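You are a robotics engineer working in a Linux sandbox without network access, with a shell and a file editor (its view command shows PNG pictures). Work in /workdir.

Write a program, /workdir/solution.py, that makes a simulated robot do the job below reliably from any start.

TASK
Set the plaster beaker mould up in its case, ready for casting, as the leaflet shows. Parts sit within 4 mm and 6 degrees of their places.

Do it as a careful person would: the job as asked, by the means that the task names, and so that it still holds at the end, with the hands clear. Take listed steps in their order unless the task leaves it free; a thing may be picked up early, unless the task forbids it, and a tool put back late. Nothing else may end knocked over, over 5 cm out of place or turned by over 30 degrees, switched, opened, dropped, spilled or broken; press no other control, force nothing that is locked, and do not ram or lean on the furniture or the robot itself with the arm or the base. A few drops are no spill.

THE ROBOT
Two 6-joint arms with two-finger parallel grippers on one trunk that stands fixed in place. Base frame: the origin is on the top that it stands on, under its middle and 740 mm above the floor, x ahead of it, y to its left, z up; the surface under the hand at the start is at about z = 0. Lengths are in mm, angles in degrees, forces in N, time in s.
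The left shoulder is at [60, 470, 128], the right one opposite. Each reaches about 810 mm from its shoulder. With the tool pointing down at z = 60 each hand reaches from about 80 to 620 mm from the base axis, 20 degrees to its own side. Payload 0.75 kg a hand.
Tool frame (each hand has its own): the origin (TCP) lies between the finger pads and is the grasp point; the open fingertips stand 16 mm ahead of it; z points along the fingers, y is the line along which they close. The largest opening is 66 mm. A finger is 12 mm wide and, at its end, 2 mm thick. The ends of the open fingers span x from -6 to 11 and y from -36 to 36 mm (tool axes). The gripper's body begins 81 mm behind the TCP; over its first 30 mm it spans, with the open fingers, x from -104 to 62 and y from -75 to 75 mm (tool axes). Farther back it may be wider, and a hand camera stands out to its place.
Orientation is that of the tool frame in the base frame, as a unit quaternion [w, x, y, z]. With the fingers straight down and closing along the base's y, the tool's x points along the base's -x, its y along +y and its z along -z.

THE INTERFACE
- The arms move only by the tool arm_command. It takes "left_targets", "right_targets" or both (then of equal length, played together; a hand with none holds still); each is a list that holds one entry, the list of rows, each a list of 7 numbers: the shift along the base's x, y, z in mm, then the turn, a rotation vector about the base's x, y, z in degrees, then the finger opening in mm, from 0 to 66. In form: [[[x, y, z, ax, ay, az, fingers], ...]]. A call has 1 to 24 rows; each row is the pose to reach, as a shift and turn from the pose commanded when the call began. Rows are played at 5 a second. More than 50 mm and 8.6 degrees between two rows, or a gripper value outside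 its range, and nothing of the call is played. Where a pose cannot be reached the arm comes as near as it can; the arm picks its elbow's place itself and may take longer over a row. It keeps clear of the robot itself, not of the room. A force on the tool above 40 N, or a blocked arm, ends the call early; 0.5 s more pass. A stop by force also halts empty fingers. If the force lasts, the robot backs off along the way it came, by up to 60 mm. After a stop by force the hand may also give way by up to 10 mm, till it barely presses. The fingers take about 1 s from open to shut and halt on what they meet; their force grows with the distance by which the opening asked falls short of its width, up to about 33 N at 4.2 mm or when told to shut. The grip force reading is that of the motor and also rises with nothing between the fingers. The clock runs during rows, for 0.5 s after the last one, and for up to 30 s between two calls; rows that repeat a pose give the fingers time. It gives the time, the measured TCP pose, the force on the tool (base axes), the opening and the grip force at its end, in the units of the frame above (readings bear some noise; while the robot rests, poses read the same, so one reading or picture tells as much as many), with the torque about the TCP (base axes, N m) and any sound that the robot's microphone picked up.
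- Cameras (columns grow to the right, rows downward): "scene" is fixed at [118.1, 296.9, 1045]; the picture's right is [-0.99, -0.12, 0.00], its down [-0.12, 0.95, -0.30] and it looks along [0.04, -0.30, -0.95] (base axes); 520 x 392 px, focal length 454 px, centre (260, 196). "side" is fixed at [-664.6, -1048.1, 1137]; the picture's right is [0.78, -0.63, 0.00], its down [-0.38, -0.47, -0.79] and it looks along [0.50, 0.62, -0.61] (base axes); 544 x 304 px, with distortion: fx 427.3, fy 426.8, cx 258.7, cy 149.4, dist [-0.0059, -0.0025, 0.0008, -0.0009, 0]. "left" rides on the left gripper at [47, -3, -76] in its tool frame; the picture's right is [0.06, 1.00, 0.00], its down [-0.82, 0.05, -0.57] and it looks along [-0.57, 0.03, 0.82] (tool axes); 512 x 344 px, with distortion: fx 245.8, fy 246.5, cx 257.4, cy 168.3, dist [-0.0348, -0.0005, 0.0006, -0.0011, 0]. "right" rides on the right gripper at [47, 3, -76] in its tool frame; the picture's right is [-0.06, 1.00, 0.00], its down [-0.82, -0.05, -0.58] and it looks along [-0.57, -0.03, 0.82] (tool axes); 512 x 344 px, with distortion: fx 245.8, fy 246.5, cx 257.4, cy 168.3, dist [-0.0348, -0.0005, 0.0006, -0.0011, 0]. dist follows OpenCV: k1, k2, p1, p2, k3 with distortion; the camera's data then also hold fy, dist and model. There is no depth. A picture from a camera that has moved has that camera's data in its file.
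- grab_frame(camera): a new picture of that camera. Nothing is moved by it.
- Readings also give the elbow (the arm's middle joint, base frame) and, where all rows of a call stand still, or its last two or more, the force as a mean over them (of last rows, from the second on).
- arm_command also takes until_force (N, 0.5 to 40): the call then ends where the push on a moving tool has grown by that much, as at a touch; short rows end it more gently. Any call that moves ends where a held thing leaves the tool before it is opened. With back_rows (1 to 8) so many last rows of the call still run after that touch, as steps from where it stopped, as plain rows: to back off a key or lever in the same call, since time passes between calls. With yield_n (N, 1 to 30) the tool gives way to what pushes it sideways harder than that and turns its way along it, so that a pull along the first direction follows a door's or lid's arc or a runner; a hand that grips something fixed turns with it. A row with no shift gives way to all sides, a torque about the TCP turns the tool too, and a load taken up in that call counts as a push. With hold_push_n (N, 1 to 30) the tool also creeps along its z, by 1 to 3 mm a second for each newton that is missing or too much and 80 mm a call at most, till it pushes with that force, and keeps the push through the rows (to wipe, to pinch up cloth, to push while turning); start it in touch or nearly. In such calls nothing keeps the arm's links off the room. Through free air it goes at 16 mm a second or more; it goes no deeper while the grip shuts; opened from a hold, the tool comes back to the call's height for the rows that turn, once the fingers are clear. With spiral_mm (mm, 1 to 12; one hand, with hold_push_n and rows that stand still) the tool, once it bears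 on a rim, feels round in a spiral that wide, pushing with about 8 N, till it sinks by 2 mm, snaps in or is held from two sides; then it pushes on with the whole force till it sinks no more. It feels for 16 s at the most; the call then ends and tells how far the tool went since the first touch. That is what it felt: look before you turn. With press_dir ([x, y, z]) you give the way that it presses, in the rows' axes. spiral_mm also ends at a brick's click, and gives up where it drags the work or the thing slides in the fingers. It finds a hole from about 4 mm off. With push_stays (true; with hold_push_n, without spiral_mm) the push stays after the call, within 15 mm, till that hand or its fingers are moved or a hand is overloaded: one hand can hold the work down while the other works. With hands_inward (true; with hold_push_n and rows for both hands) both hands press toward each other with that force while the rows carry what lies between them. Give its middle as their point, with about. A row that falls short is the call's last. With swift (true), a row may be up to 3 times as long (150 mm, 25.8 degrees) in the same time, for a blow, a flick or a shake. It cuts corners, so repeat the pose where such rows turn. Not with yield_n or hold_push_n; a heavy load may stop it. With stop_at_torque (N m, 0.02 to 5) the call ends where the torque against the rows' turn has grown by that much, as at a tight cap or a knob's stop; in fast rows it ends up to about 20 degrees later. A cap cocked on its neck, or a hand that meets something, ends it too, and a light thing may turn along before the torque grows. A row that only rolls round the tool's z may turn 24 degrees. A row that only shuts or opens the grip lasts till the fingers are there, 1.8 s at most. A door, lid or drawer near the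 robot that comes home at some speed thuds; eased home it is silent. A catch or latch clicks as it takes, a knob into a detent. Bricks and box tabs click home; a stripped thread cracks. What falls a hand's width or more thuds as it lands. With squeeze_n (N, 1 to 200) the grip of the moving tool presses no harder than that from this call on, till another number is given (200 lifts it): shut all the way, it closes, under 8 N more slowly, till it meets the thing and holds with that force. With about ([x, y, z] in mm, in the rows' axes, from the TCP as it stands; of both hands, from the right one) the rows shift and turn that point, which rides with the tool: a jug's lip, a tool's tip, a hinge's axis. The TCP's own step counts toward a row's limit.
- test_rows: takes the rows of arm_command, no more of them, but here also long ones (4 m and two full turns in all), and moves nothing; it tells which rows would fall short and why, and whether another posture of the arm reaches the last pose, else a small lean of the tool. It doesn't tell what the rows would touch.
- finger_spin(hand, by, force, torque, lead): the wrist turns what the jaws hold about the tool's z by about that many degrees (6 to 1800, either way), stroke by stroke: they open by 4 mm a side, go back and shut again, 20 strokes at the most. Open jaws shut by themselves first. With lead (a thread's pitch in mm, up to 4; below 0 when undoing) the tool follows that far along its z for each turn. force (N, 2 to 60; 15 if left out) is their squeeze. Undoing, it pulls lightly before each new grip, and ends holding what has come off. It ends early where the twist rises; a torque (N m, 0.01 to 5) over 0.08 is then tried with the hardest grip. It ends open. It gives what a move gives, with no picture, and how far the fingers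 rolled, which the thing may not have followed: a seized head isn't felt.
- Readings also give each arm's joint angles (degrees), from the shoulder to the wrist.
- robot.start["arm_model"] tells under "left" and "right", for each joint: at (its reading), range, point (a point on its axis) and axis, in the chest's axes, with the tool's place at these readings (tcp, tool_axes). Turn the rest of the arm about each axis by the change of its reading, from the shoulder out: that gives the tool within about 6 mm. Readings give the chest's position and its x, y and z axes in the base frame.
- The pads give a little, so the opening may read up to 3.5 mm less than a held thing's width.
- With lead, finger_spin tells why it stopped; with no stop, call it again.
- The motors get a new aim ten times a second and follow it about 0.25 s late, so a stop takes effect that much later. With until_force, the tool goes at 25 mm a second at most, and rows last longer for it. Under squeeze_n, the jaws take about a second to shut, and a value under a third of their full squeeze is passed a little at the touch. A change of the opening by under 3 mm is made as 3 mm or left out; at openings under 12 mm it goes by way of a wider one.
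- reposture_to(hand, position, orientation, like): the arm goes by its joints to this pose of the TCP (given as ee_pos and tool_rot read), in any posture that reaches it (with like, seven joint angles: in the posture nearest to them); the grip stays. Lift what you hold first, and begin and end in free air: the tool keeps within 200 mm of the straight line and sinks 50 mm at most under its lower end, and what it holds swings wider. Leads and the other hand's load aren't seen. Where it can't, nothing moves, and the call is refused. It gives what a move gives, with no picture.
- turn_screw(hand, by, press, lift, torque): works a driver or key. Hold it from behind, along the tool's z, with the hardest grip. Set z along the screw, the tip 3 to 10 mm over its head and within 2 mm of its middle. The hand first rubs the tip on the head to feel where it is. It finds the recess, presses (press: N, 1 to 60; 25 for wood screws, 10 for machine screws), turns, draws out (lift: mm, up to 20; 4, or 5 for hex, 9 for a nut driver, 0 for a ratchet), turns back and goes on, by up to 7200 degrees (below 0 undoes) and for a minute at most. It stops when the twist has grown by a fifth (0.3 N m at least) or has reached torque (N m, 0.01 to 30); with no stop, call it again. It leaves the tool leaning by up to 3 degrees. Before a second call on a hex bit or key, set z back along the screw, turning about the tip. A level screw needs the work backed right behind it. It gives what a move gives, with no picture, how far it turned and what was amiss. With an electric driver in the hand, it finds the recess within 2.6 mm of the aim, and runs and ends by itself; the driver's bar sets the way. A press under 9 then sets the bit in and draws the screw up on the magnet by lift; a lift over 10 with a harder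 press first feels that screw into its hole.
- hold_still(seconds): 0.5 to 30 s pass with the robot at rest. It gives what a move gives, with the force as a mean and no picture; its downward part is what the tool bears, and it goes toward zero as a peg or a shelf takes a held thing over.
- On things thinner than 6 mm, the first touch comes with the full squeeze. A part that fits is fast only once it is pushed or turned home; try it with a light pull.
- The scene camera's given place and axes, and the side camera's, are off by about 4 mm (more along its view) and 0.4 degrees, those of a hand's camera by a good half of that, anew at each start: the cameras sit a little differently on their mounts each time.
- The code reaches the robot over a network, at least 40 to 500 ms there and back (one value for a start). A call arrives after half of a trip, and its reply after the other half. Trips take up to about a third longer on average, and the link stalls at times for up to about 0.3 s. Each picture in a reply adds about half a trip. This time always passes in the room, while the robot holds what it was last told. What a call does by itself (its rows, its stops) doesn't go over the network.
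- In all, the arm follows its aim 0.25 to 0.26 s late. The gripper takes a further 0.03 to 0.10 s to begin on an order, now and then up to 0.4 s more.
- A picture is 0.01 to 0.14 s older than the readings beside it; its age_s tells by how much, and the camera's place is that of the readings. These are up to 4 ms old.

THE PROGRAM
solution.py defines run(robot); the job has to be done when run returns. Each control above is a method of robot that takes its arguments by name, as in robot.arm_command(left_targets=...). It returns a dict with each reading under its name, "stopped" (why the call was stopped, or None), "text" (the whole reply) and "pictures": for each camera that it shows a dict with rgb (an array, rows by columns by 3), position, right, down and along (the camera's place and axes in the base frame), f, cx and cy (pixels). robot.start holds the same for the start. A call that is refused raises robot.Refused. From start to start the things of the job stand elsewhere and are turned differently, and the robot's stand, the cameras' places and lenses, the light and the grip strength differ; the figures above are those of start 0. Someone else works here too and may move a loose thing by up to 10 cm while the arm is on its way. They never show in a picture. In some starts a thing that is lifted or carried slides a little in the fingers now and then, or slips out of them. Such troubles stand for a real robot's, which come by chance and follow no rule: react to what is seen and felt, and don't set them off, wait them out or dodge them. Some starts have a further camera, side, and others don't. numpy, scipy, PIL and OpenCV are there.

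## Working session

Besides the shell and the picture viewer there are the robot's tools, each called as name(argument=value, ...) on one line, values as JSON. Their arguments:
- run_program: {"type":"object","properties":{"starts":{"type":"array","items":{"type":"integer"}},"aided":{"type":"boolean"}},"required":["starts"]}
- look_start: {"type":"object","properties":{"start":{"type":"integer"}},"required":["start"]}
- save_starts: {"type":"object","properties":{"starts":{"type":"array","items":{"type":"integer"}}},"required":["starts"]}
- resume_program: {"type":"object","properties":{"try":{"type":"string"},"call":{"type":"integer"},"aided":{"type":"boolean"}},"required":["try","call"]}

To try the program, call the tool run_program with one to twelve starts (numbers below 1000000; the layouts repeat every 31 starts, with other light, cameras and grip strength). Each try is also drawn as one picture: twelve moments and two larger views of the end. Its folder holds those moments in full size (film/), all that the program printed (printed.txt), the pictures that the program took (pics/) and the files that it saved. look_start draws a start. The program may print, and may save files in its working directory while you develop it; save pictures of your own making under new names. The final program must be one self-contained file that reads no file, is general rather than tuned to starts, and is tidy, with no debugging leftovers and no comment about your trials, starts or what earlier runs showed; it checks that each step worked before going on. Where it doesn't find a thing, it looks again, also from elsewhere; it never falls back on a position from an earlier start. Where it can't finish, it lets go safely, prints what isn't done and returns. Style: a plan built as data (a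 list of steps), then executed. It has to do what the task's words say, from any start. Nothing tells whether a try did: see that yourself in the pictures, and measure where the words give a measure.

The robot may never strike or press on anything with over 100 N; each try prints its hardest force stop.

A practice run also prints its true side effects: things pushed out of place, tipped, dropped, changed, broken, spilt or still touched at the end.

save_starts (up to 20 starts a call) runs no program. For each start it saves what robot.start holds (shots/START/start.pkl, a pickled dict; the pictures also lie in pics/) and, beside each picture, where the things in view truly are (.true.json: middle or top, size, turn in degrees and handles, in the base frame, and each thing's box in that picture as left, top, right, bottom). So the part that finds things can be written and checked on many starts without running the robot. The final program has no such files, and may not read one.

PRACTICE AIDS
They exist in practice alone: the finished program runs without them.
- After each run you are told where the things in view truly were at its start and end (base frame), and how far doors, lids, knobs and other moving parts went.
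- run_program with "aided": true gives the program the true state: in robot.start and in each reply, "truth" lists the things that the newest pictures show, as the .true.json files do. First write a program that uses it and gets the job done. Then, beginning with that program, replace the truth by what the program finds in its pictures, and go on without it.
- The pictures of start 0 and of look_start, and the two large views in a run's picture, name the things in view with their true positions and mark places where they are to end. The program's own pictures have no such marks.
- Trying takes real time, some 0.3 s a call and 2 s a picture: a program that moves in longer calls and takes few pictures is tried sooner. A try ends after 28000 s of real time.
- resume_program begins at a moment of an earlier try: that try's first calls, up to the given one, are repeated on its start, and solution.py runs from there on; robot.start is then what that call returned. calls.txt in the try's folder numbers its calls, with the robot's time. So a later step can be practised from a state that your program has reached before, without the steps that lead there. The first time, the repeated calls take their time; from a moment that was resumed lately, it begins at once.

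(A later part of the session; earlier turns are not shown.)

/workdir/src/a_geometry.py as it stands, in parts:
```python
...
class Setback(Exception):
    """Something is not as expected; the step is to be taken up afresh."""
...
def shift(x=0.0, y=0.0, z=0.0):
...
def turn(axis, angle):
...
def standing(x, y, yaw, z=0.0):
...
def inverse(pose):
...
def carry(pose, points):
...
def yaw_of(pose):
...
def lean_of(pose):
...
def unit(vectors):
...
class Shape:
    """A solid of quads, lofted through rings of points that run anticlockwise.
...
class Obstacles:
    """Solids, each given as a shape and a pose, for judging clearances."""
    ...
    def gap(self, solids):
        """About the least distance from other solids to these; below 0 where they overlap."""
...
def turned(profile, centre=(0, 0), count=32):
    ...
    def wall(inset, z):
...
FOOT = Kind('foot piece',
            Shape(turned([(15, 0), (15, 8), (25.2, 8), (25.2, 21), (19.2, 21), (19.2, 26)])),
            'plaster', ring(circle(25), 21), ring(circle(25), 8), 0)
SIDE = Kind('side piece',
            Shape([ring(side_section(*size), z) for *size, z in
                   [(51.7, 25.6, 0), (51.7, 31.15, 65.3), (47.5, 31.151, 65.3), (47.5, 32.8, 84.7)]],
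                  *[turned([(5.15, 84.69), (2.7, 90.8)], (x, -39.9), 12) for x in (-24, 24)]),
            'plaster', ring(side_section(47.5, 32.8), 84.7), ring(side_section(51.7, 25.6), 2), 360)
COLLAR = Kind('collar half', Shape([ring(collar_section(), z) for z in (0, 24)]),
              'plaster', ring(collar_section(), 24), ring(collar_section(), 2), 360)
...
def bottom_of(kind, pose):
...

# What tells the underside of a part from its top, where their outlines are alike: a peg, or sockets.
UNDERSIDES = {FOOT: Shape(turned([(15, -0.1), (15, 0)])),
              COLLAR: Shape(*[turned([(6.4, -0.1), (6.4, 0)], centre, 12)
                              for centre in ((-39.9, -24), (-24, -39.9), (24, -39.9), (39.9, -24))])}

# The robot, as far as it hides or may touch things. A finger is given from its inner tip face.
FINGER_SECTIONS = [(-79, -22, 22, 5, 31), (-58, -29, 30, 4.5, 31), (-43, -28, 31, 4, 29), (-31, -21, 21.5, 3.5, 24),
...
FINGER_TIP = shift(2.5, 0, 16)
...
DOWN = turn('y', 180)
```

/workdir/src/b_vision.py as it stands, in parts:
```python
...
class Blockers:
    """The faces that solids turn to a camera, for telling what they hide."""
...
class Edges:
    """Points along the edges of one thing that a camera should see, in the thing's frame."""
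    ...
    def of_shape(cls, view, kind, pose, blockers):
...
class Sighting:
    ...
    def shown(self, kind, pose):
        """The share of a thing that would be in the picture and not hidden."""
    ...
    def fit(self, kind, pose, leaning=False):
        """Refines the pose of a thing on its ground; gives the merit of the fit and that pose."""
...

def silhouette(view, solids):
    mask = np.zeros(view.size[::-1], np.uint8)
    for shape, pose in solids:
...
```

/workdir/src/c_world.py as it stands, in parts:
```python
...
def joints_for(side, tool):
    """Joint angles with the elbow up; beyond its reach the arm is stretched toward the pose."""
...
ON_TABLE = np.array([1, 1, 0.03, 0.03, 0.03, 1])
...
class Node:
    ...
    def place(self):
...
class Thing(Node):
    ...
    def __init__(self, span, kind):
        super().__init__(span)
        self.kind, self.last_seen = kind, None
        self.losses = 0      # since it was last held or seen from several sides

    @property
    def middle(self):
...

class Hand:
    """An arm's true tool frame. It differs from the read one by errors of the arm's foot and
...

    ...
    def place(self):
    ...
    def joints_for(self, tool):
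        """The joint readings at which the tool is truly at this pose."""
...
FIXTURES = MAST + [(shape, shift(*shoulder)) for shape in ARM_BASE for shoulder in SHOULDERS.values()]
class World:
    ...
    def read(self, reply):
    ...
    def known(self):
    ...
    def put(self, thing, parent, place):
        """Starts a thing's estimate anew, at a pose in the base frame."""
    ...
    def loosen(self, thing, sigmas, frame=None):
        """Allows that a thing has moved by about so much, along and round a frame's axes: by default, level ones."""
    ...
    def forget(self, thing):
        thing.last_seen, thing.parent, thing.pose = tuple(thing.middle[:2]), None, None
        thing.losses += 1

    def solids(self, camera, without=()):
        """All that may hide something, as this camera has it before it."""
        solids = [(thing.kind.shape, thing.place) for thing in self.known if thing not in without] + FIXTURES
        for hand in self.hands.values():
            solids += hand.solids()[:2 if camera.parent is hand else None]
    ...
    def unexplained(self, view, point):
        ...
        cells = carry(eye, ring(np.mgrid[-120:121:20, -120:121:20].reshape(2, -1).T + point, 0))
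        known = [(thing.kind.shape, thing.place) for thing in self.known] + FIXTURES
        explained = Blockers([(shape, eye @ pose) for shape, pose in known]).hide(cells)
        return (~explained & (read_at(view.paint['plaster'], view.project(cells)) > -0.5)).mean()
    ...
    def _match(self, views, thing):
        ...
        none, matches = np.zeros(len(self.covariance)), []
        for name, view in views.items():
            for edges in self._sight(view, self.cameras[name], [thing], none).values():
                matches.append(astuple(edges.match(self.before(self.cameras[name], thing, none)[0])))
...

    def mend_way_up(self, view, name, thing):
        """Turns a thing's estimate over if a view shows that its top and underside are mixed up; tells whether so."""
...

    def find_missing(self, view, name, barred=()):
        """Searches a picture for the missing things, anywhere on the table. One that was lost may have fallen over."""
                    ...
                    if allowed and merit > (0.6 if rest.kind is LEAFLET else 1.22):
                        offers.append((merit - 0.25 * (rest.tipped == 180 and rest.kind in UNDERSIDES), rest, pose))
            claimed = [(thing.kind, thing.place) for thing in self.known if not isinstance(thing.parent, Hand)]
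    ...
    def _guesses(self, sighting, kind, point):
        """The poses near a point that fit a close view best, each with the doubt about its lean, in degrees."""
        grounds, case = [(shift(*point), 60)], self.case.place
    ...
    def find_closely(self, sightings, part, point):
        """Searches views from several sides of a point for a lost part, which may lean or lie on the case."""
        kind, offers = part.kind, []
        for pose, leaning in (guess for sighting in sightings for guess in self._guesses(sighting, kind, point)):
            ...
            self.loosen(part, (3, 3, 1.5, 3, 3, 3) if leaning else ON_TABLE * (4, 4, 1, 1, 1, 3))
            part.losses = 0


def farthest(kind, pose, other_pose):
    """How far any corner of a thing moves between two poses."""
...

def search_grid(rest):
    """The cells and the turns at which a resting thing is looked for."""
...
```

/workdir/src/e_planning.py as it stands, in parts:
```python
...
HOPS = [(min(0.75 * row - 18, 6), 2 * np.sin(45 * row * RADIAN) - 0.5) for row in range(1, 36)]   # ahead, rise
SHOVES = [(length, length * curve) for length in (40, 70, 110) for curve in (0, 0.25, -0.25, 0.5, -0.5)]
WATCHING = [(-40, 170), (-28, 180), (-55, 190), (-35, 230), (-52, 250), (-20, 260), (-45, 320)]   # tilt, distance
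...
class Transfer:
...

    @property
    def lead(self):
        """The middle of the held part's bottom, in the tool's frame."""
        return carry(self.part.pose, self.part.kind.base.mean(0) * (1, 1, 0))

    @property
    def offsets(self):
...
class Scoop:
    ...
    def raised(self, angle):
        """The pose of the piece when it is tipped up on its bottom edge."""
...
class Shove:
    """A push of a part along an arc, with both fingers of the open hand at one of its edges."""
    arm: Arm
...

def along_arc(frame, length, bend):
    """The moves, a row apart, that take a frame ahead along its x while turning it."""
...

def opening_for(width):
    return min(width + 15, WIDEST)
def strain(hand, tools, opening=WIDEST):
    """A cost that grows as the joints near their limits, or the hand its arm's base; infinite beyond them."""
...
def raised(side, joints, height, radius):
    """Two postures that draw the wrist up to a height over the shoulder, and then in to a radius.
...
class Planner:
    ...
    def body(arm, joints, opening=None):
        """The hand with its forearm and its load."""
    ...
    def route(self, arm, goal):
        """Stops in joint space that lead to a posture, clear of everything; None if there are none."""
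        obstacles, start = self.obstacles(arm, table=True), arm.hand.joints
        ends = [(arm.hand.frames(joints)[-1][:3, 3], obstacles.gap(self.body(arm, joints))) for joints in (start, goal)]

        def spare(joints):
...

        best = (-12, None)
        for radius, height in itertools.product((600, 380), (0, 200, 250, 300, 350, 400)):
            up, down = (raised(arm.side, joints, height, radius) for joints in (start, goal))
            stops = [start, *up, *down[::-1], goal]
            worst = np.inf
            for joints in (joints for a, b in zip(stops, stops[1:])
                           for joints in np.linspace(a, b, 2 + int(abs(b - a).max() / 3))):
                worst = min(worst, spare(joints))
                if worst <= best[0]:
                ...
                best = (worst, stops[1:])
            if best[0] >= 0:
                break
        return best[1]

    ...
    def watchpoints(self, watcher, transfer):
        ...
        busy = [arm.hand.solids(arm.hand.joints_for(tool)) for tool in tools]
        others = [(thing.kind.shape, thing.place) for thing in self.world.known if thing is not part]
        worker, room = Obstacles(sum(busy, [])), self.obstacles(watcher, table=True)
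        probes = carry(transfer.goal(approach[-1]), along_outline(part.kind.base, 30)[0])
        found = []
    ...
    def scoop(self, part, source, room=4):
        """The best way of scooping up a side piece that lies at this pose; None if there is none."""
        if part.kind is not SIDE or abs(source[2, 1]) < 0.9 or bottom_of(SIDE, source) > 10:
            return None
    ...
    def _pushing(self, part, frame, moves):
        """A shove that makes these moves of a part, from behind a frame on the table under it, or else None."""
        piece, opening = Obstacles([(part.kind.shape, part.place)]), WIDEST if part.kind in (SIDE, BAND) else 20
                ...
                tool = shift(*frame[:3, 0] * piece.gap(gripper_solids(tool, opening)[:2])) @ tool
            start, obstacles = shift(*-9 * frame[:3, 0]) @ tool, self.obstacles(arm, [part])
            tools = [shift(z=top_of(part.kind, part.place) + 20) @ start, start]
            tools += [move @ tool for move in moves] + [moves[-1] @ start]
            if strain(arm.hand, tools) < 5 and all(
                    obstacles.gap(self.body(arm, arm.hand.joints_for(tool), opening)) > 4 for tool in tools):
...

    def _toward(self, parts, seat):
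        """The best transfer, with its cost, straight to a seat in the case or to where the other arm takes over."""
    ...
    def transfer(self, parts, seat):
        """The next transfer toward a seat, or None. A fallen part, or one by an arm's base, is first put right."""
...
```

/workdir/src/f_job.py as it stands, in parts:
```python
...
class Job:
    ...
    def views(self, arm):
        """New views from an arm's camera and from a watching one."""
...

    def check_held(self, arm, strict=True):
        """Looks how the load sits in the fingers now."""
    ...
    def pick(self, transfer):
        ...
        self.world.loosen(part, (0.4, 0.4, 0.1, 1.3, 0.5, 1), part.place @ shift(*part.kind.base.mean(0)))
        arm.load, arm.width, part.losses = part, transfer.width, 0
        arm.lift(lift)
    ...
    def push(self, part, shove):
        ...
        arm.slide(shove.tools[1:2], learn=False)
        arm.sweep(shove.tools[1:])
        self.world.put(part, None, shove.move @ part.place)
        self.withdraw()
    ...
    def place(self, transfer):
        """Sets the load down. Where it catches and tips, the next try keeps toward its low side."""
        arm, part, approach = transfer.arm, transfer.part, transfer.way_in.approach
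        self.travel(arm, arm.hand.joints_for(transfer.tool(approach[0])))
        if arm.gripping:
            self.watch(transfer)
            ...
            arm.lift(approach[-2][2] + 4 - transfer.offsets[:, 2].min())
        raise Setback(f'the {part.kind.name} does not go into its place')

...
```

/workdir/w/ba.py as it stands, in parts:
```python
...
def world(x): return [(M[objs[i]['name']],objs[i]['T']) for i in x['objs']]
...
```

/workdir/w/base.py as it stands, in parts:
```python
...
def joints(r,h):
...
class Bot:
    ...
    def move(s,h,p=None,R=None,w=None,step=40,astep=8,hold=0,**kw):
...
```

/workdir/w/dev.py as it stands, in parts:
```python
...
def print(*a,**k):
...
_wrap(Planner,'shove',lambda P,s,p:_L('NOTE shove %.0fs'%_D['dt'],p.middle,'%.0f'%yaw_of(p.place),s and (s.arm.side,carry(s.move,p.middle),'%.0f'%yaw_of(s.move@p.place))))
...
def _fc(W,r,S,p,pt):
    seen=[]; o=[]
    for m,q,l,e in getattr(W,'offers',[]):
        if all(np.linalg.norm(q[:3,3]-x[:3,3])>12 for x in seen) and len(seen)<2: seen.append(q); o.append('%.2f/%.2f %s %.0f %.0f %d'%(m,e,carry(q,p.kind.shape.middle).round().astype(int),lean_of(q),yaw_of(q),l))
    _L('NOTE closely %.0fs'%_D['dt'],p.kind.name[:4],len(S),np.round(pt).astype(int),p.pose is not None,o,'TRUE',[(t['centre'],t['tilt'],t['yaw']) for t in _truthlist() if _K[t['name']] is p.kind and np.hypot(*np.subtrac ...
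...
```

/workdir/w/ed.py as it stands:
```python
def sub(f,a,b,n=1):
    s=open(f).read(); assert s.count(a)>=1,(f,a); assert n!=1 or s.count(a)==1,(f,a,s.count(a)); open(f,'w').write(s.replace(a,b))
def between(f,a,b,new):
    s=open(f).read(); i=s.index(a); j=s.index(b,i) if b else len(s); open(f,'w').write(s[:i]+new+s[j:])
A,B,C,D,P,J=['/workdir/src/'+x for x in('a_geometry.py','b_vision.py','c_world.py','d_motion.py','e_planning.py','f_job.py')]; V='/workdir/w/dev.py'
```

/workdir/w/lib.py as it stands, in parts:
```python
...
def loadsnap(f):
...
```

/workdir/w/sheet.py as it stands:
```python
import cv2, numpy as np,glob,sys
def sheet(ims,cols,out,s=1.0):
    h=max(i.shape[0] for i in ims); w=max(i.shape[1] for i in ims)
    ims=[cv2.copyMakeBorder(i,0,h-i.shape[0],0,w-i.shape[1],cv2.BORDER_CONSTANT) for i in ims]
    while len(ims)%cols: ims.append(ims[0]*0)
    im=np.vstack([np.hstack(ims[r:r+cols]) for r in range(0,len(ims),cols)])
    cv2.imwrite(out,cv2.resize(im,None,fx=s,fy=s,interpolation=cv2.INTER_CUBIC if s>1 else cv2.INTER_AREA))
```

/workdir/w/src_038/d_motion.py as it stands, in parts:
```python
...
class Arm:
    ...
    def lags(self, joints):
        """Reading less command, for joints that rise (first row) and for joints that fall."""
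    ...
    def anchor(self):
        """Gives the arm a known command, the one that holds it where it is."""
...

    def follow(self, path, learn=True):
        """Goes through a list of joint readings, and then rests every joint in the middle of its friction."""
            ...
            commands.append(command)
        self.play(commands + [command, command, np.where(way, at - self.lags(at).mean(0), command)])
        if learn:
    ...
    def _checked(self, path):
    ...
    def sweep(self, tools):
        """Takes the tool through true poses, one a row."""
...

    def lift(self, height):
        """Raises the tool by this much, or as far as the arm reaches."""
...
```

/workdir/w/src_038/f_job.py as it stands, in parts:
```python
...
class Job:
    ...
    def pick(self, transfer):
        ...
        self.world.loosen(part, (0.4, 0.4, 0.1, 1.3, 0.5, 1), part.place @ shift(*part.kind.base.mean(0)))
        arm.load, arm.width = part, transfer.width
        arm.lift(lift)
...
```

```bash
cd /workdir && python - <<'E'
import sys; sys.path.insert(0,'w')
from ed import *
# ---- way up
between(A,'# What tells the underside','# The robot, as far','''# Parts that look much the same upside down, and the sockets by which a collar half's underside is known.
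TWO_FACED = FOOT, COLLAR
SOCKETS = replace(COLLAR, shape=Shape(*[turned([(6.4, -0.1), (6.4, 0)], centre, 12)
                                        for centre in ((-39.9, -24), (-24, -39.9), (24, -39.9), (39.9, -24))]))

''')
between(C,'    def mend_way_up','    def find_missing','''    def mixed_up(self, view, name, collar):
        """Whether a view shows that a collar half is the other way up than it was thought to be."""
        camera = self.cameras[name]
        facing = unit(camera.place[:3, 3] - collar.middle) @ collar.place[:3, 2]
        pose = inverse(camera.place) @ (collar.turned_over if facing > 0 else collar.place)
        match = Edges.of_shape(view, SOCKETS, pose, Blockers(self.solids(camera, [collar]))).match(pose)
        return abs(facing) > 0.4 and match.seen and (match.sharp > 0.42) == (facing > 0)

''')
sub(C,'rest.kind in UNDERSIDES','rest.kind in TWO_FACED')
between(C,'''    @property
    def doubtful''','class Hand:','''    @property
    def turned_over(self):
        return self.place @ shift(z=self.kind.shape.high[2]) @ turn('y', 180)


''')
sub(C,'''        self.kind, self.last_seen = kind, None
        self.losses = 0      # since it was last held or seen from several sides
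''','''        self.kind, self.last_seen = kind, None
        self.doubtful = False    # it has been lost, and not seen from several sides since
''')
sub(C,"thing.losses += 1","thing.doubtful = True")
sub(C,"part.losses = 0","part.doubtful = False")
sub(J,"arm.load, arm.width, part.losses = part, transfer.width, 0","arm.load, arm.width = part, transfer.width")
between(J,"        for name, view in views.items():\n            if part.last_seen","    def check_held",'''        if part.last_seen and part.kind is COLLAR and world.mixed_up(views[arm.side], arm.side, part):
            world.put(part, part.parent, part.turned_over)
            raise Setback(f'the {part.kind.name} is the other way up')

''')
sub(J,'''        raise Setback(f'the {part.kind.name} does not go into''','''        if part.last_seen and part.kind in TWO_FACED and transfer.bed:
            self.world.put(part, arm.hand, part.turned_over)
            part.last_seen = None
        raise Setback(f'the {part.kind.name} does not go into''')
sub(J,'''the next try keeps toward its low side."""''','''the next try keeps toward its low side.

        A part that has been lost before, and does not go in at all, is taken to be upside down.
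        """''')
# ---- leaning needs a prop
between(C,"        kind, offers = part.kind, []","def farthest",'''        kind, offers, props = part.kind, [], Obstacles(self.standing_solids())
        for pose, leaning in (guess for sighting in sightings for guess in self._guesses(sighting, kind, point)):
            unlikely = lean_of(pose) / 6000 + leaning * (0.08 if props.gap([(kind.shape, pose)]) < 8 else 0.3)
            offers.append((joint_merit(sightings, kind, pose) - unlikely, pose, leaning))
        self.offers = sorted(offers, key=first)[::-1]
        merit, pose, leaning = max(offers, key=first, default=(0, None, False))
        if merit > 1.6:
            self.put(part, None, pose)
            self.loosen(part, (3, 3, 1.5, 3, 3, 3) if leaning else ON_TABLE * (4, 4, 1, 1, 1, 3))
            part.doubtful = False


''')
between(C,"def farthest","def search_grid","")
sub(B,"def silhouette",'''def joint_merit(sightings, kind, pose):
    """How well a pose of a thing fits several sightings, of which two at least must show it."""
    shares = [sighting.shown(kind, pose) for sighting in sightings]
    if sum(share > 0.25 for share in shares) < 2:
        return 0.0
    merits, matches = [], []
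    for sighting in sightings:
        merit, fitted = sighting.fit(kind, pose)
        strayed = np.linalg.norm(carry(pose, kind.shape.corners) - carry(fitted, kind.shape.corners), axis=1).max()
        merits.append(merit - 0.03 * max(strayed - 4, 0))
        matches.append(sighting.evidence(kind, fitted))
    evidence = sum(match.sharp * match.samples for match in matches) / (20 + sum(match.samples for match in matches))
    return np.average(merits, weights=shares) + evidence


def silhouette''')
sub(C,'''each with the doubt about its lean, in degrees."""''','''each with whether its lean was left free."""''')
sub(C,'''    def solids(self, camera, without=()):
        """All that may hide something, as this camera has it before it."""
        solids = [(thing.kind.shape, thing.place) for thing in self.known if thing not in without] + FIXTURES
''','''    def room(self, without=()):
        """The solids of the known things and of the robot's fixed parts."""
        return [(thing.kind.shape, thing.place) for thing in self.known if thing not in without] + FIXTURES

    def solids(self, camera, without=()):
        """All that may hide something, as this camera has it before it."""
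        solids = self.room(without)
''')
sub(C,"self.standing_solids()","self.room()")
sub(C,'''        known = [(thing.kind.shape, thing.place) for thing in self.known] + FIXTURES
        explained = Blockers([(shape, eye @ pose) for shape, pose in known])''','''        explained = Blockers([(shape, eye @ pose) for shape, pose in self.room()])''')
sub(P,'''        others = [(thing.kind.shape, thing.place) for thing in self.world.known if thing is not part]
        obstacles = Obstacles(others + FIXTURES)
''','''        obstacles = Obstacles(self.world.room([part]))
''')
sub(V,"for m,q,l,e in","for m,q,l in"); sub(V,"'%.2f/%.2f %s %.0f %.0f %d'%(m,e,","'%.0f %s %.0f %.0f %d'%(100*m,")
# ---- route detour
between(P,"        best = (-12, None)\n","            worst = np.inf",'''        best = (-12, None)
        for detour, radius, height in itertools.product((False, True), (600, 380), (0, 200, 250, 300, 350, 400)):
            if best[0] >= (-6 if detour else 0):
                break
            up, down = (raised(arm.side, joints, height, radius) for joints in (start, goal))
            ahead = [np.r_[0, joints[1:]] for joints in (up[-1], down[-1]) if detour]
            stops = [start, *up, *ahead, *down[::-1], goal]
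''')
sub(P,'''            if best[0] >= 0:
                break
''','')
sub(P,'''clear of everything; None if there are none."""''','''clear of everything; None if there are none.

        Where the hand has no room to turn on the direct way, the arm first swings to point straight ahead.
        """''')
# ---- drags
between(P,'''    """A push of a part along an arc''','def along_arc','''    """A move of a part over the table: pushed at an edge by both fingers, or dragged by pressing on its top."""
    arm: Arm
    opening: float
    tools: list
    move: np.ndarray     # of the part, in the base frame
    pressing: bool = False


''')
between(P,"            if strain(arm.hand, tools) < 5 and all(","    def _toward",'''            yield Shove(arm, opening, tools, moves[-1])

    def _dragging(self, part, moves):
        """Shoves that make these moves of a lying side piece, with the fingertips on the middle of its wall."""
        spot = max(carry(part.place, [(0, -51.7, 40), (0, -28.5, 40)]), key=itemgetter(2))
        for tilt, yaw, arm in itertools.product((0, 15, -15, 30, -30), range(0, 360, 30), self.arms):
            tool = shift(*spot) @ turn('z', yaw) @ DOWN @ turn('y', tilt) @ inverse(FINGER_TIP)
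            yield Shove(arm, 12, [shift(z=35) @ tool] + [move @ tool for move in moves], moves[-1], pressing=True)

    def _first_clear(self, part, shoves):
        """The first of some shoves that its arm can make without touching anything else, or None."""
        obstacles = {arm: self.obstacles(arm, [part]) for arm in self.arms}
        for shove in shoves:
            arm = shove.arm
            bodies = (self.body(arm, arm.hand.joints_for(tool), shove.opening) for tool in shove.tools)
            if strain(arm.hand, shove.tools) < 5 and all(obstacles[arm].gap(body) > 4 for body in bodies):
                return shove

    def shove(self, part):
        """A shove after which a lying side piece can be scooped up, or else one that takes a part into the open."""
        obstacles, best = Obstacles(self.world.room([part])), (-np.inf, None)
        for (length, bend), heading in itertools.product(SHOVES, range(0, 360, 30)):
            frame = standing(*part.middle[:2], yaw_of(part.place) + heading)
            moves = along_arc(frame, length, bend)
            gaps = [obstacles.gap([(part.kind.shape, move @ part.place)]) for move in moves]
            x, y, _ = carry(moves[-1], part.middle)
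            inland = min(x - 30, 560 - x, 520 - abs(y))
            drags = self._dragging(part, moves) if lies_flat(part.kind, part.place) and not bend else ()
            pushes = self._pushing(part, frame, moves) if heading % 90 == 0 else ()
            free = inland > 0 and min(gaps) > min(gaps[0], 8) - 4
            shove = free and self._first_clear(part, itertools.chain(drags, pushes))
            if shove and self.scoop(part, moves[-1] @ part.place, 12):
                return shove
            if shove and min(gaps[-1], inland) > best[0]:
                best = min(gaps[-1], inland), shove
        return best[1]

''')
sub(P,'''"""A shove that makes these moves of a part, from behind a frame on the table under it, or else None."""''','''"""Shoves that make these moves of a part, from behind a frame on the table under it."""''')
sub(P,"start, obstacles = shift(*-9 * frame[:3, 0]) @ tool, self.obstacles(arm, [part])","start = shift(*-9 * frame[:3, 0]) @ tool")
sub(P,"if part.kind is not SIDE or abs(source[2, 1]) < 0.9 or bottom_of(SIDE, source) > 10:","if not lies_flat(part.kind, source) or bottom_of(SIDE, source) > 10:")
sub(P,"def opening_for(",'''def lies_flat(kind, pose):
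    """Whether this is a side piece that lies more or less on its back or its face."""
    return kind is SIDE and abs(pose[2, 1]) > 0.9


def opening_for(''')
sub(P,"for length in (40, 70, 110)","for length in (40, 70, 110, 160)")
sub(J,'''        arm.sweep(shove.tools[1:])
''','''        (arm.rub if shove.pressing else arm.sweep)(shove.tools[1:])
''')
sub(D,"    def lift(self",'''    def rub(self, tools):
        """Takes the tool through true poses, one a row, while it presses down."""
        path = self._checked([self.hand.joints_for(tool) for tool in tools[:1] * 8 + tools])
        self.follow(path, learn=False, hold_push_n=10, press_dir=[0, 0, -1])
        self.anchor()

    def lift(self''')
sub(D,"def follow(self, path, learn=True):","def follow(self, path, learn=True, **options):")
sub(D,"at - self.lags(at).mean(0), command)])","at - self.lags(at).mean(0), command)], **options)")
sub(V,"s and (s.arm.side,","s and (s.arm.side,s.pressing,")
E
python w/t64.py | tail -9; cat > w/t65.py <<'E'
exec(open('/workdir/w/lib.py').read())
for s in (74,75):
    f=sorted(glob.glob('runs/040_start%d/snap*.pkl'%s))[-6]; J=loadsnap(f); W=J.world; P=J.planner; print(f)
    for t in W.known:
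        if t.kind is SIDE and not t.upright:
            t0=time.time(); sh=P.shove(t); print(t.middle,sh and (sh.arm.side,sh.pressing,carry(sh.move,t.middle),yaw_of(sh.move),bool(P.scoop(t,sh.move@t.place))),'%.0fs'%(time.time()-t0))
E
python w/t65.py
```

```text
[-106.4    3.4  128.1   63.1   53.7  153.7] [ -82.3   14.8   92.3   -0.    74.4 -128.9] [85.3 84.7  0. ] 0.4585559368133545
[[-106.4   -7.3  117.9   52.4   65.1  164. ]
 [-106.4   -7.3  117.9   52.4   65.1  164. ]
 [   0.    -7.3  117.9   52.4   65.1  164. ]
 [   0.     6.6  101.1   -0.    73.9 -128.9]
 [ -82.3    6.6  101.1   -0.    73.9 -128.9]
 [ -82.3   14.1   90.6   -0.    76.9 -128.9]
 [ -82.3   14.8   92.3   -0.    74.4 -128.9]] 2.6353139877319336
runs/040_start74/snap488.pkl
[595.6 181.8  14.1] ('left', True, array([548.8, 334.8,  14.1]), np.float64(1.0089045177348605e-15), True) 2s
runs/040_start75/snap461.pkl
[172.4 -80.4  14.1] ('left', True, array([179.4, -10.8,  14.1]), np.float64(3.5922716919735477e-16), True) 5s
```

```bash
cd /workdir && ls && wc -l src/*.py solution.py && cat mk.sh && ls runs | tail -20 && cat w/e21.py w/e22.py && cat w/dev.py
```

```text
mk.sh
pics
runs
shots
solution.py
src
start0
w
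   328 src/a_geometry.py
   387 src/b_vision.py
   482 src/c_world.py
   158 src/d_motion.py
   536 src/e_planning.py
   367 src/f_job.py
  2121 solution.py
  4379 total
#!/bin/sh
cd /workdir; if [ "$1" = final ]; then cat src/[a-x]_*.py > solution.py; else cat src/[a-x]_*.py w/dev.py $1 > solution.py; fi; python -c "import ast;ast.parse(open('solution.py').read())"; wc -l solution.py
037_start100
038_start107
038_start108
038_start109
038_start110
038_start111
038_start112
038_start113
038_start114
038_start115
038_start116
038_start117
038_start119
039_start108
040_start72
040_start73
040_start74
040_start75
040_start76
040_start77

_KEEP=True
_run2=run
def _try(J):
    W=J.world
    for t in W.things[5:9]: t.last_seen=(330,100)
    J.start(); J.inspect('scene'); J.calibrate(); J.inspect('scene'); _snap(J)
    for t in W.things[5:9]: _L('NOTE',t.pose is not None and (t.middle,t.rest.tipped))
    _L('NOTE',[{k:t[k] for k in('centre','yaw','tilt')} for t in _truthlist() if t['name']=='side piece'])
    for arm in J.arms:
        for j in J.planner.round_about(arm,(360,70,40),190):
            if J.reach(arm,[j]): W.track(J.snap(arm.side),arm.side)
        J.travel(arm,PARKED[arm.side])
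    _snap(J)
    p=max([t for t in W.known if t.kind is SIDE],key=lambda t:t.middle[1])
    J.look_closely(p); _snap(J)
    J.scoop_up(p,J.planner.scoop(p,p.place))
def run(robot):
    global _run
    pics={c:robot.grab_frame(camera=c)['pictures'][c] for c in('scene','left','right')}
    robot.start=dict(robot.hold_still(seconds=0.5),pictures=pics)
    _run=lambda r:_try(_Job(r)); _run2(robot)

# stress test: lets go of the load early on the way, now and then
_rng=np.random.default_rng(); _drops=dict(n=0,armed=False); _GIVEUP=1; SETBACKS_A_STEP=7
def _arm(J,r,t): _drops['armed']=_rng.random()<0.5 and _drops['n']<7
_wrap(_Job,'pick',_arm)
_play=Arm.play
def _dplay(A,commands,**o):
    if not(_drops['armed'] and A.load and len(commands)>14): return _play(A,commands,**o)
    _drops['armed']=False; _drops['n']+=1; r=int(_rng.choice([4,5,5,6,6,7,8,11])); real=A.robot
    class R:
        def arm_command(s,**kw):
            rows=kw[A.side+'_targets'][0][:r+4]
            for row in rows[r:]: row[6]=min(66.,A.hand.opening+9)
            A.opening=rows[-1][6]; A.robot=real; real.arm_command(**{A.side+'_targets':[rows]}); reply=real.hold_still(seconds=1.5); real.grab_frame(camera='scene')
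            _L('NOTE DROP',A.load.kind.name,r,reply[A.side+'_ee_pos'],[(t['name'][:4],t['centre'],t['tilt']) for t in _truthlist() if t['name']!='leaflet' and t['tilt']>3])
            _drops['gone']=True
            return dict(reply,stopped='dropped')
    A.robot=R(); return _play(A,commands,**o)
Arm.play=_dplay
_grip=Arm.gripping.fget
Arm.gripping=property(lambda A:not _drops.pop('gone',False) and _grip(A))

# ================= development hooks (not part of the final program)
import pickle, time, traceback
np.set_printoptions(precision=1, suppress=True, linewidth=220, sign=' ', floatmode='fixed')
_K={'side piece':SIDE,'collar half':COLLAR,'foot piece':FOOT,'filling cup':CUP,'mould band':BAND,'mould case':CASE,'leaflet':LEAFLET}
_D=dict(n=0,truth=None,time=0,calls=0,rec=[],job=None)
_GIVEUP=2; _KEEP=False
_log=open('log.txt','w')
def _L(*a): print('%3d %4.0f'%(_D['calls'],_D['time']),*a,file=_log,flush=True)
class _Robot:
    def __init__(s,r): s.r=r; s.start=r.start; s.Refused=r.Refused
    def __getattr__(s,n):
        def f(**kw):
            try: r=getattr(s.r,n)(**kw)
            except Exception as e: _L('REFUSED',n,str(e)[:300]); raise
            _D['calls']+=1; _D['time']=r.get('time',_D['time']); _D['rec'].append((n,kw,r)); _D['load']=_D['job'] and [a.load and a.load.kind.name for a in _D['job'].arms]; r['load']=_D['load']
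            if n=='grab_frame': _D['truth']=r.get('truth'); _D['rgb']=r['pictures'][kw['camera']]['rgb']
            else:
                _D['last']=r
                if r.get('stopped') or 'reach' in r['text'] or 'sound' in r['text'].lower() or 'heard' in r['text'].lower(): _L('REPLY',n,r.get('stopped'),[l for l in r['text'].split('\n') if not l.startswith(('left','right','chest','time','stopped'))])
            return r
        return f
def _truthlist():
    t=_D['truth']
    if not t: return []
    if isinstance(t,dict): t=t.get('things',[x for v in t.values() if isinstance(v,list) for x in v])
    return [x for x in t if x.get('name') in _K]
def _mid(k): return (k.shape.low+k.shape.high)/2
def _err(W,th):
    """estimate minus truth, relative to the case when seen, in the thing's frame"""
    T=_truthlist(); c=[t for t in T if _K[t['name']] is th.kind]
    if not c: return None
    cs=[t for t in T if t['name']=='mould case']
    if cs: _D['case']=cs[0]
    fix=np.eye(4); cs=_D.get('case')
    if cs and W.case.pose is not None:
        y=yaw_of(W.case.place); fix=standing(*cs['centre'][:2],y+(cs['yaw']-y+45)%90-45)@inverse(W.case.place)
    P=fix@th.place; m=carry(P,_mid(th.kind)); t=min(c,key=lambda t:np.linalg.norm(m-t['centre'])); p=th.kind.period or 1e-3; _D['t']=t
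    return np.r_[(m-t['centre'])@P[:3,:3],(yaw_of(P)-t['yaw']+p/2)%p-p/2]
def _overlay(W,view,name,s=2):
    cam=W.cameras[name]; im=cv2.resize(np.ascontiguousarray(np.clip(view.rgb[:,:,::-1],0,255)).astype(np.uint8),None,fx=s,fy=s,interpolation=cv2.INTER_CUBIC)
    none=np.zeros(len(W.covariance))
    for th,e in W._sight(view,cam,W.known,none).items():
        px,_=e.project(W.before(cam,th,none)[0])
        for p,o in zip(px,e.outer): cv2.circle(im,tuple(int(round(v*16)) for v in (p+.5)*s-.5),14,(0,0,255) if o else (255,0,255),-1,cv2.LINE_AA,4)
    return im
_track=World.track
def _t(W,view,name,doubted=None):
    t0=time.process_time(); pre=None if doubted is None else doubted.place
    m=_track(W,view,name,doubted); _D['n']+=1; dt=time.process_time()-t0
    s=' '.join('%s%d:%d/%.0f/%.0f%s'%(t.kind.name[:2],W.things.index(t),x.samples,x.sharp*100,x.filled*100,'' if x.good else '!' if x.bad else '?') for t,x in m.items() if x.seen and (t is doubted or t is W.case or not x.good))
    if doubted is not None:
        mid=shift(*_mid(doubted.kind)); s+=' | chg %s'%to_twist(inverse(pre@mid)@doubted.place@mid); e=_err(W,doubted)
        if e is not None: s+=' err %s'%e+(' tilt %s'%_D['t']['tilt'] if _D['t']['tilt'] else '')
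    _L('  pic%d %s %.1fs'%(_D['n'],name,dt),s)
    im=_overlay(W,view,name); cv2.putText(im,'%d %s'%(_D['n'],name),(8,26),0,.9,(0,255,255),2); cv2.imwrite('ov%03d.jpg'%_D['n'],im,[1,88])
    return m
World.track=_t
def _wrap(cls,name,after=None,before=None):
    f=getattr(cls,name)
    def g(s,*a,**k):
        if before: before(s,*a,**k)
        t0=time.process_time(); r=f(s,*a,**k); _D['dt']=time.process_time()-t0
        if after: after(s,r,*a,**k)
        return r
    setattr(cls,name,g)
_wrap(World,'find_missing',lambda W,r,*a:_L('  find %.1fs missing'%_D['dt'],[t.kind.name for t in W.missing],'leaflet',None if W.leaflet.pose is None else np.r_[W.leaflet.middle[:2],yaw_of(W.leaflet.pose)],[(t['centre'][:2],t['yaw']) for t in _truthlist() if t['name']=='leaflet']))
_wrap(Job,'attempt',before=lambda J,st:_L('STEP',st.what))
_wrap(Job,'calibrate',lambda J,r:[_L('  errors',a.side,a.hand.errors[:12]) for a in J.arms])
_wrap(Planner,'transfer',lambda P,t,*a:t and _L(' transfer %.1fs'%_D['dt'],t.arm.side,t.part.kind.name,P.world.things.index(t.part),'at',t.part.middle,'tilt %.0f'%(180-lean_of(t.grip)),'to','case' if t.bed else t.seat[:2,3]))
def _slid(A,r,tools,*a,**k):
    l=_D['last']; _L('  slide miss',A.miss(tools[-1],FINGER_TIP[:3,3]),'F',np.array(l[A.side+'_force']),'w %.1f'%A.hand.opening)
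_wrap(Arm,'slide',_slid)
_wrap(Arm,'trim',lambda A,r,tool,p,n:_L('  trim  miss',A.miss(tool,p)))
_wrap(Arm,'set_fingers',lambda A,r,o,**k:_L('  fingers',o,'->',A.hand.opening,_D['last'][A.side+'_finger_force']))
def _rel(J,r,t):
    if t.bed: _L(' RELEASED off',to_twist(inverse(t.seat@shift(*_mid(t.part.kind)))@t.part.pose@shift(*_mid(t.part.kind))),'lean %.1f'%lean_of(t.part.pose))
_wrap(Job,'release',_rel)
_wrap(Job,'sink',lambda J,r,t,v,b:_L('  SINK' if r else '  STALL',t.part.kind.name,v,t.offsets.mean(0)))
_wrap(Job,'lower',lambda J,r,t,st,v,b:_L('  lower to',st[-1],b,'at',t.offsets.mean(0),'max %.1f'%t.offsets[:,2].max(),'rot',to_twist(inverse(t.goal())@t.part.place)[3:],'F',np.array(_D['last'][t.arm.side+'_force'])))
_wrap(Job,'start',before=lambda J:_D.update(job=J))
_wrap(Job,'watch',lambda J,r,t:_L('  watcher %.1fs'%_D['dt'],J.watcher and J.watcher.hand.place[:3,3]))
def _snap(J):
    W=J.world
    pickle.dump(dict(cov=W.covariance,err={k:h.errors for k,h in W.hands.items()},cams={k:c.pose for k,c in W.cameras.items()},mounts=W.mounts,things=[(t.parent is W.case,t.pose) for t in W.things],learnt=[a.learnt for a in J.arms],seated={PLAN.index(k):W.things.index(v) for k,v in J.seated.items()},start=J.robot.start if 'pictures' in J.robot.start and len(J.robot.start['pictures'])>2 else _D['start0'],cal=J.calibrated),open('snap%03d.pkl'%_D['calls'],'wb'))
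    if _D.get('lost',0)>=_GIVEUP: raise RuntimeError('lost part')
_wrap(Job,'survey',before=_snap)
_init=Setback.__init__
def _sb(s,*a): Exception.__init__(s,*a); _D['lost']=_D.get('lost',0)+('not found' in a[0]); _L('SETBACK',*a)
Setback.__init__=_sb
_out=print
def print(*a,**k):
    if k or a[0]=='CRASH' or str(a[0]).startswith('NOT'): _out(*a,**k)
def _load(robot,f):
    S=pickle.load(open(f,'rb')); now=robot.start; robot.start=S['start']; J=_Job(robot); W=J.world; _D.update(job=J,start0=S['start'],last=now)
    W.covariance=S['cov']; W.mounts=S['mounts']
    for k,h in W.hands.items(): h.errors=S['err'][k]
    for k,c in W.cameras.items(): c.pose=S['cams'][k]
    for t,(inc,p,*rest) in zip(W.things,S['things']): t.parent,t.pose=(W.case if inc else None),p; t.last_seen=None if p is not None else (200,0)
    W.read(robot.hold_still(seconds=0.5))
    for a,l in zip(J.arms,S['learnt']): a.learnt=l; a.anchor()
    J.seated={PLAN[k]:W.things[v] for k,v in S['seated'].items()}; J.started=True; J.calibrated=S['cal']
    return J
_Job=Job; _RESUME=None
_run=run
def run(robot):
    global Job
    if _RESUME: Job=lambda r:_load(r,_RESUME)
    try: _run(_Robot(robot))
    except Exception as e: _L('CRASH',traceback.format_exc()[-600:] if 'lost part' not in str(e) else e); print('CRASH',traceback.format_exc()[-300:] if 'lost part' not in str(e) else e)
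    _L('END'); [r.pop('pictures',None) for _,_,r in _D['rec'] if not _KEEP]; print('calls',_D['calls']); pickle.dump((robot.start,_D['rec']),open('rec.pkl','wb'))
def _tr(J,arm,part,tag):
    J.snap(arm.side); t=[t for t in _truthlist() if t['name']==part.kind.name]
    t=t and min(t,key=lambda t:np.linalg.norm(part.middle-t['centre']))
    _L('NOTE',tag,'w %.1f'%arm.hand.opening,'tip',(arm.hand.place@FINGER_TIP)[:3,3],t and {k:t[k] for k in('centre','yaw','tilt')})
_wrap(_Job,'scoop_up',before=lambda J,p,s:_L('NOTE scoop',s.arm.side,'%.0f'%lean_of(p.place),s.steepness,s.tilt,s.yaw,p.middle))
_wrap(Planner,'shove',lambda P,s,p:_L('NOTE shove %.0fs'%_D['dt'],p.middle,'%.0f'%yaw_of(p.place),s and (s.arm.side,s.pressing,carry(s.move,p.middle),'%.0f'%yaw_of(s.move@p.place))))
_wrap(Planner,'_turning',lambda P,t,p:t and _L('NOTE turning %.0fs'%_D['dt'],t.arm.side,t.width,'%.0f'%lean_of(p.place),p.middle,'slants %.0f %.0f'%(180-lean_of(p.place@t.grip),180-lean_of(t.seat@t.grip)),t.seat[:3,3]))
def _fc(W,r,S,p,pt):
    seen=[]; o=[]
    for m,q,l in getattr(W,'offers',[]):
        if all(np.linalg.norm(q[:3,3]-x[:3,3])>12 for x in seen) and len(seen)<2: seen.append(q); o.append('%.0f %s %.0f %.0f %d'%(100*m,carry(q,p.kind.shape.middle).round().astype(int),lean_of(q),yaw_of(q),l))
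    _L('NOTE closely %.0fs'%_D['dt'],p.kind.name[:4],len(S),np.round(pt).astype(int),p.pose is not None,o,'TRUE',[(t['centre'],t['tilt'],t['yaw']) for t in _truthlist() if _K[t['name']] is p.kind and np.hypot(*np.subtract(t['centre'][:2],pt))<130])
_wrap(World,'find_closely',_fc)
```

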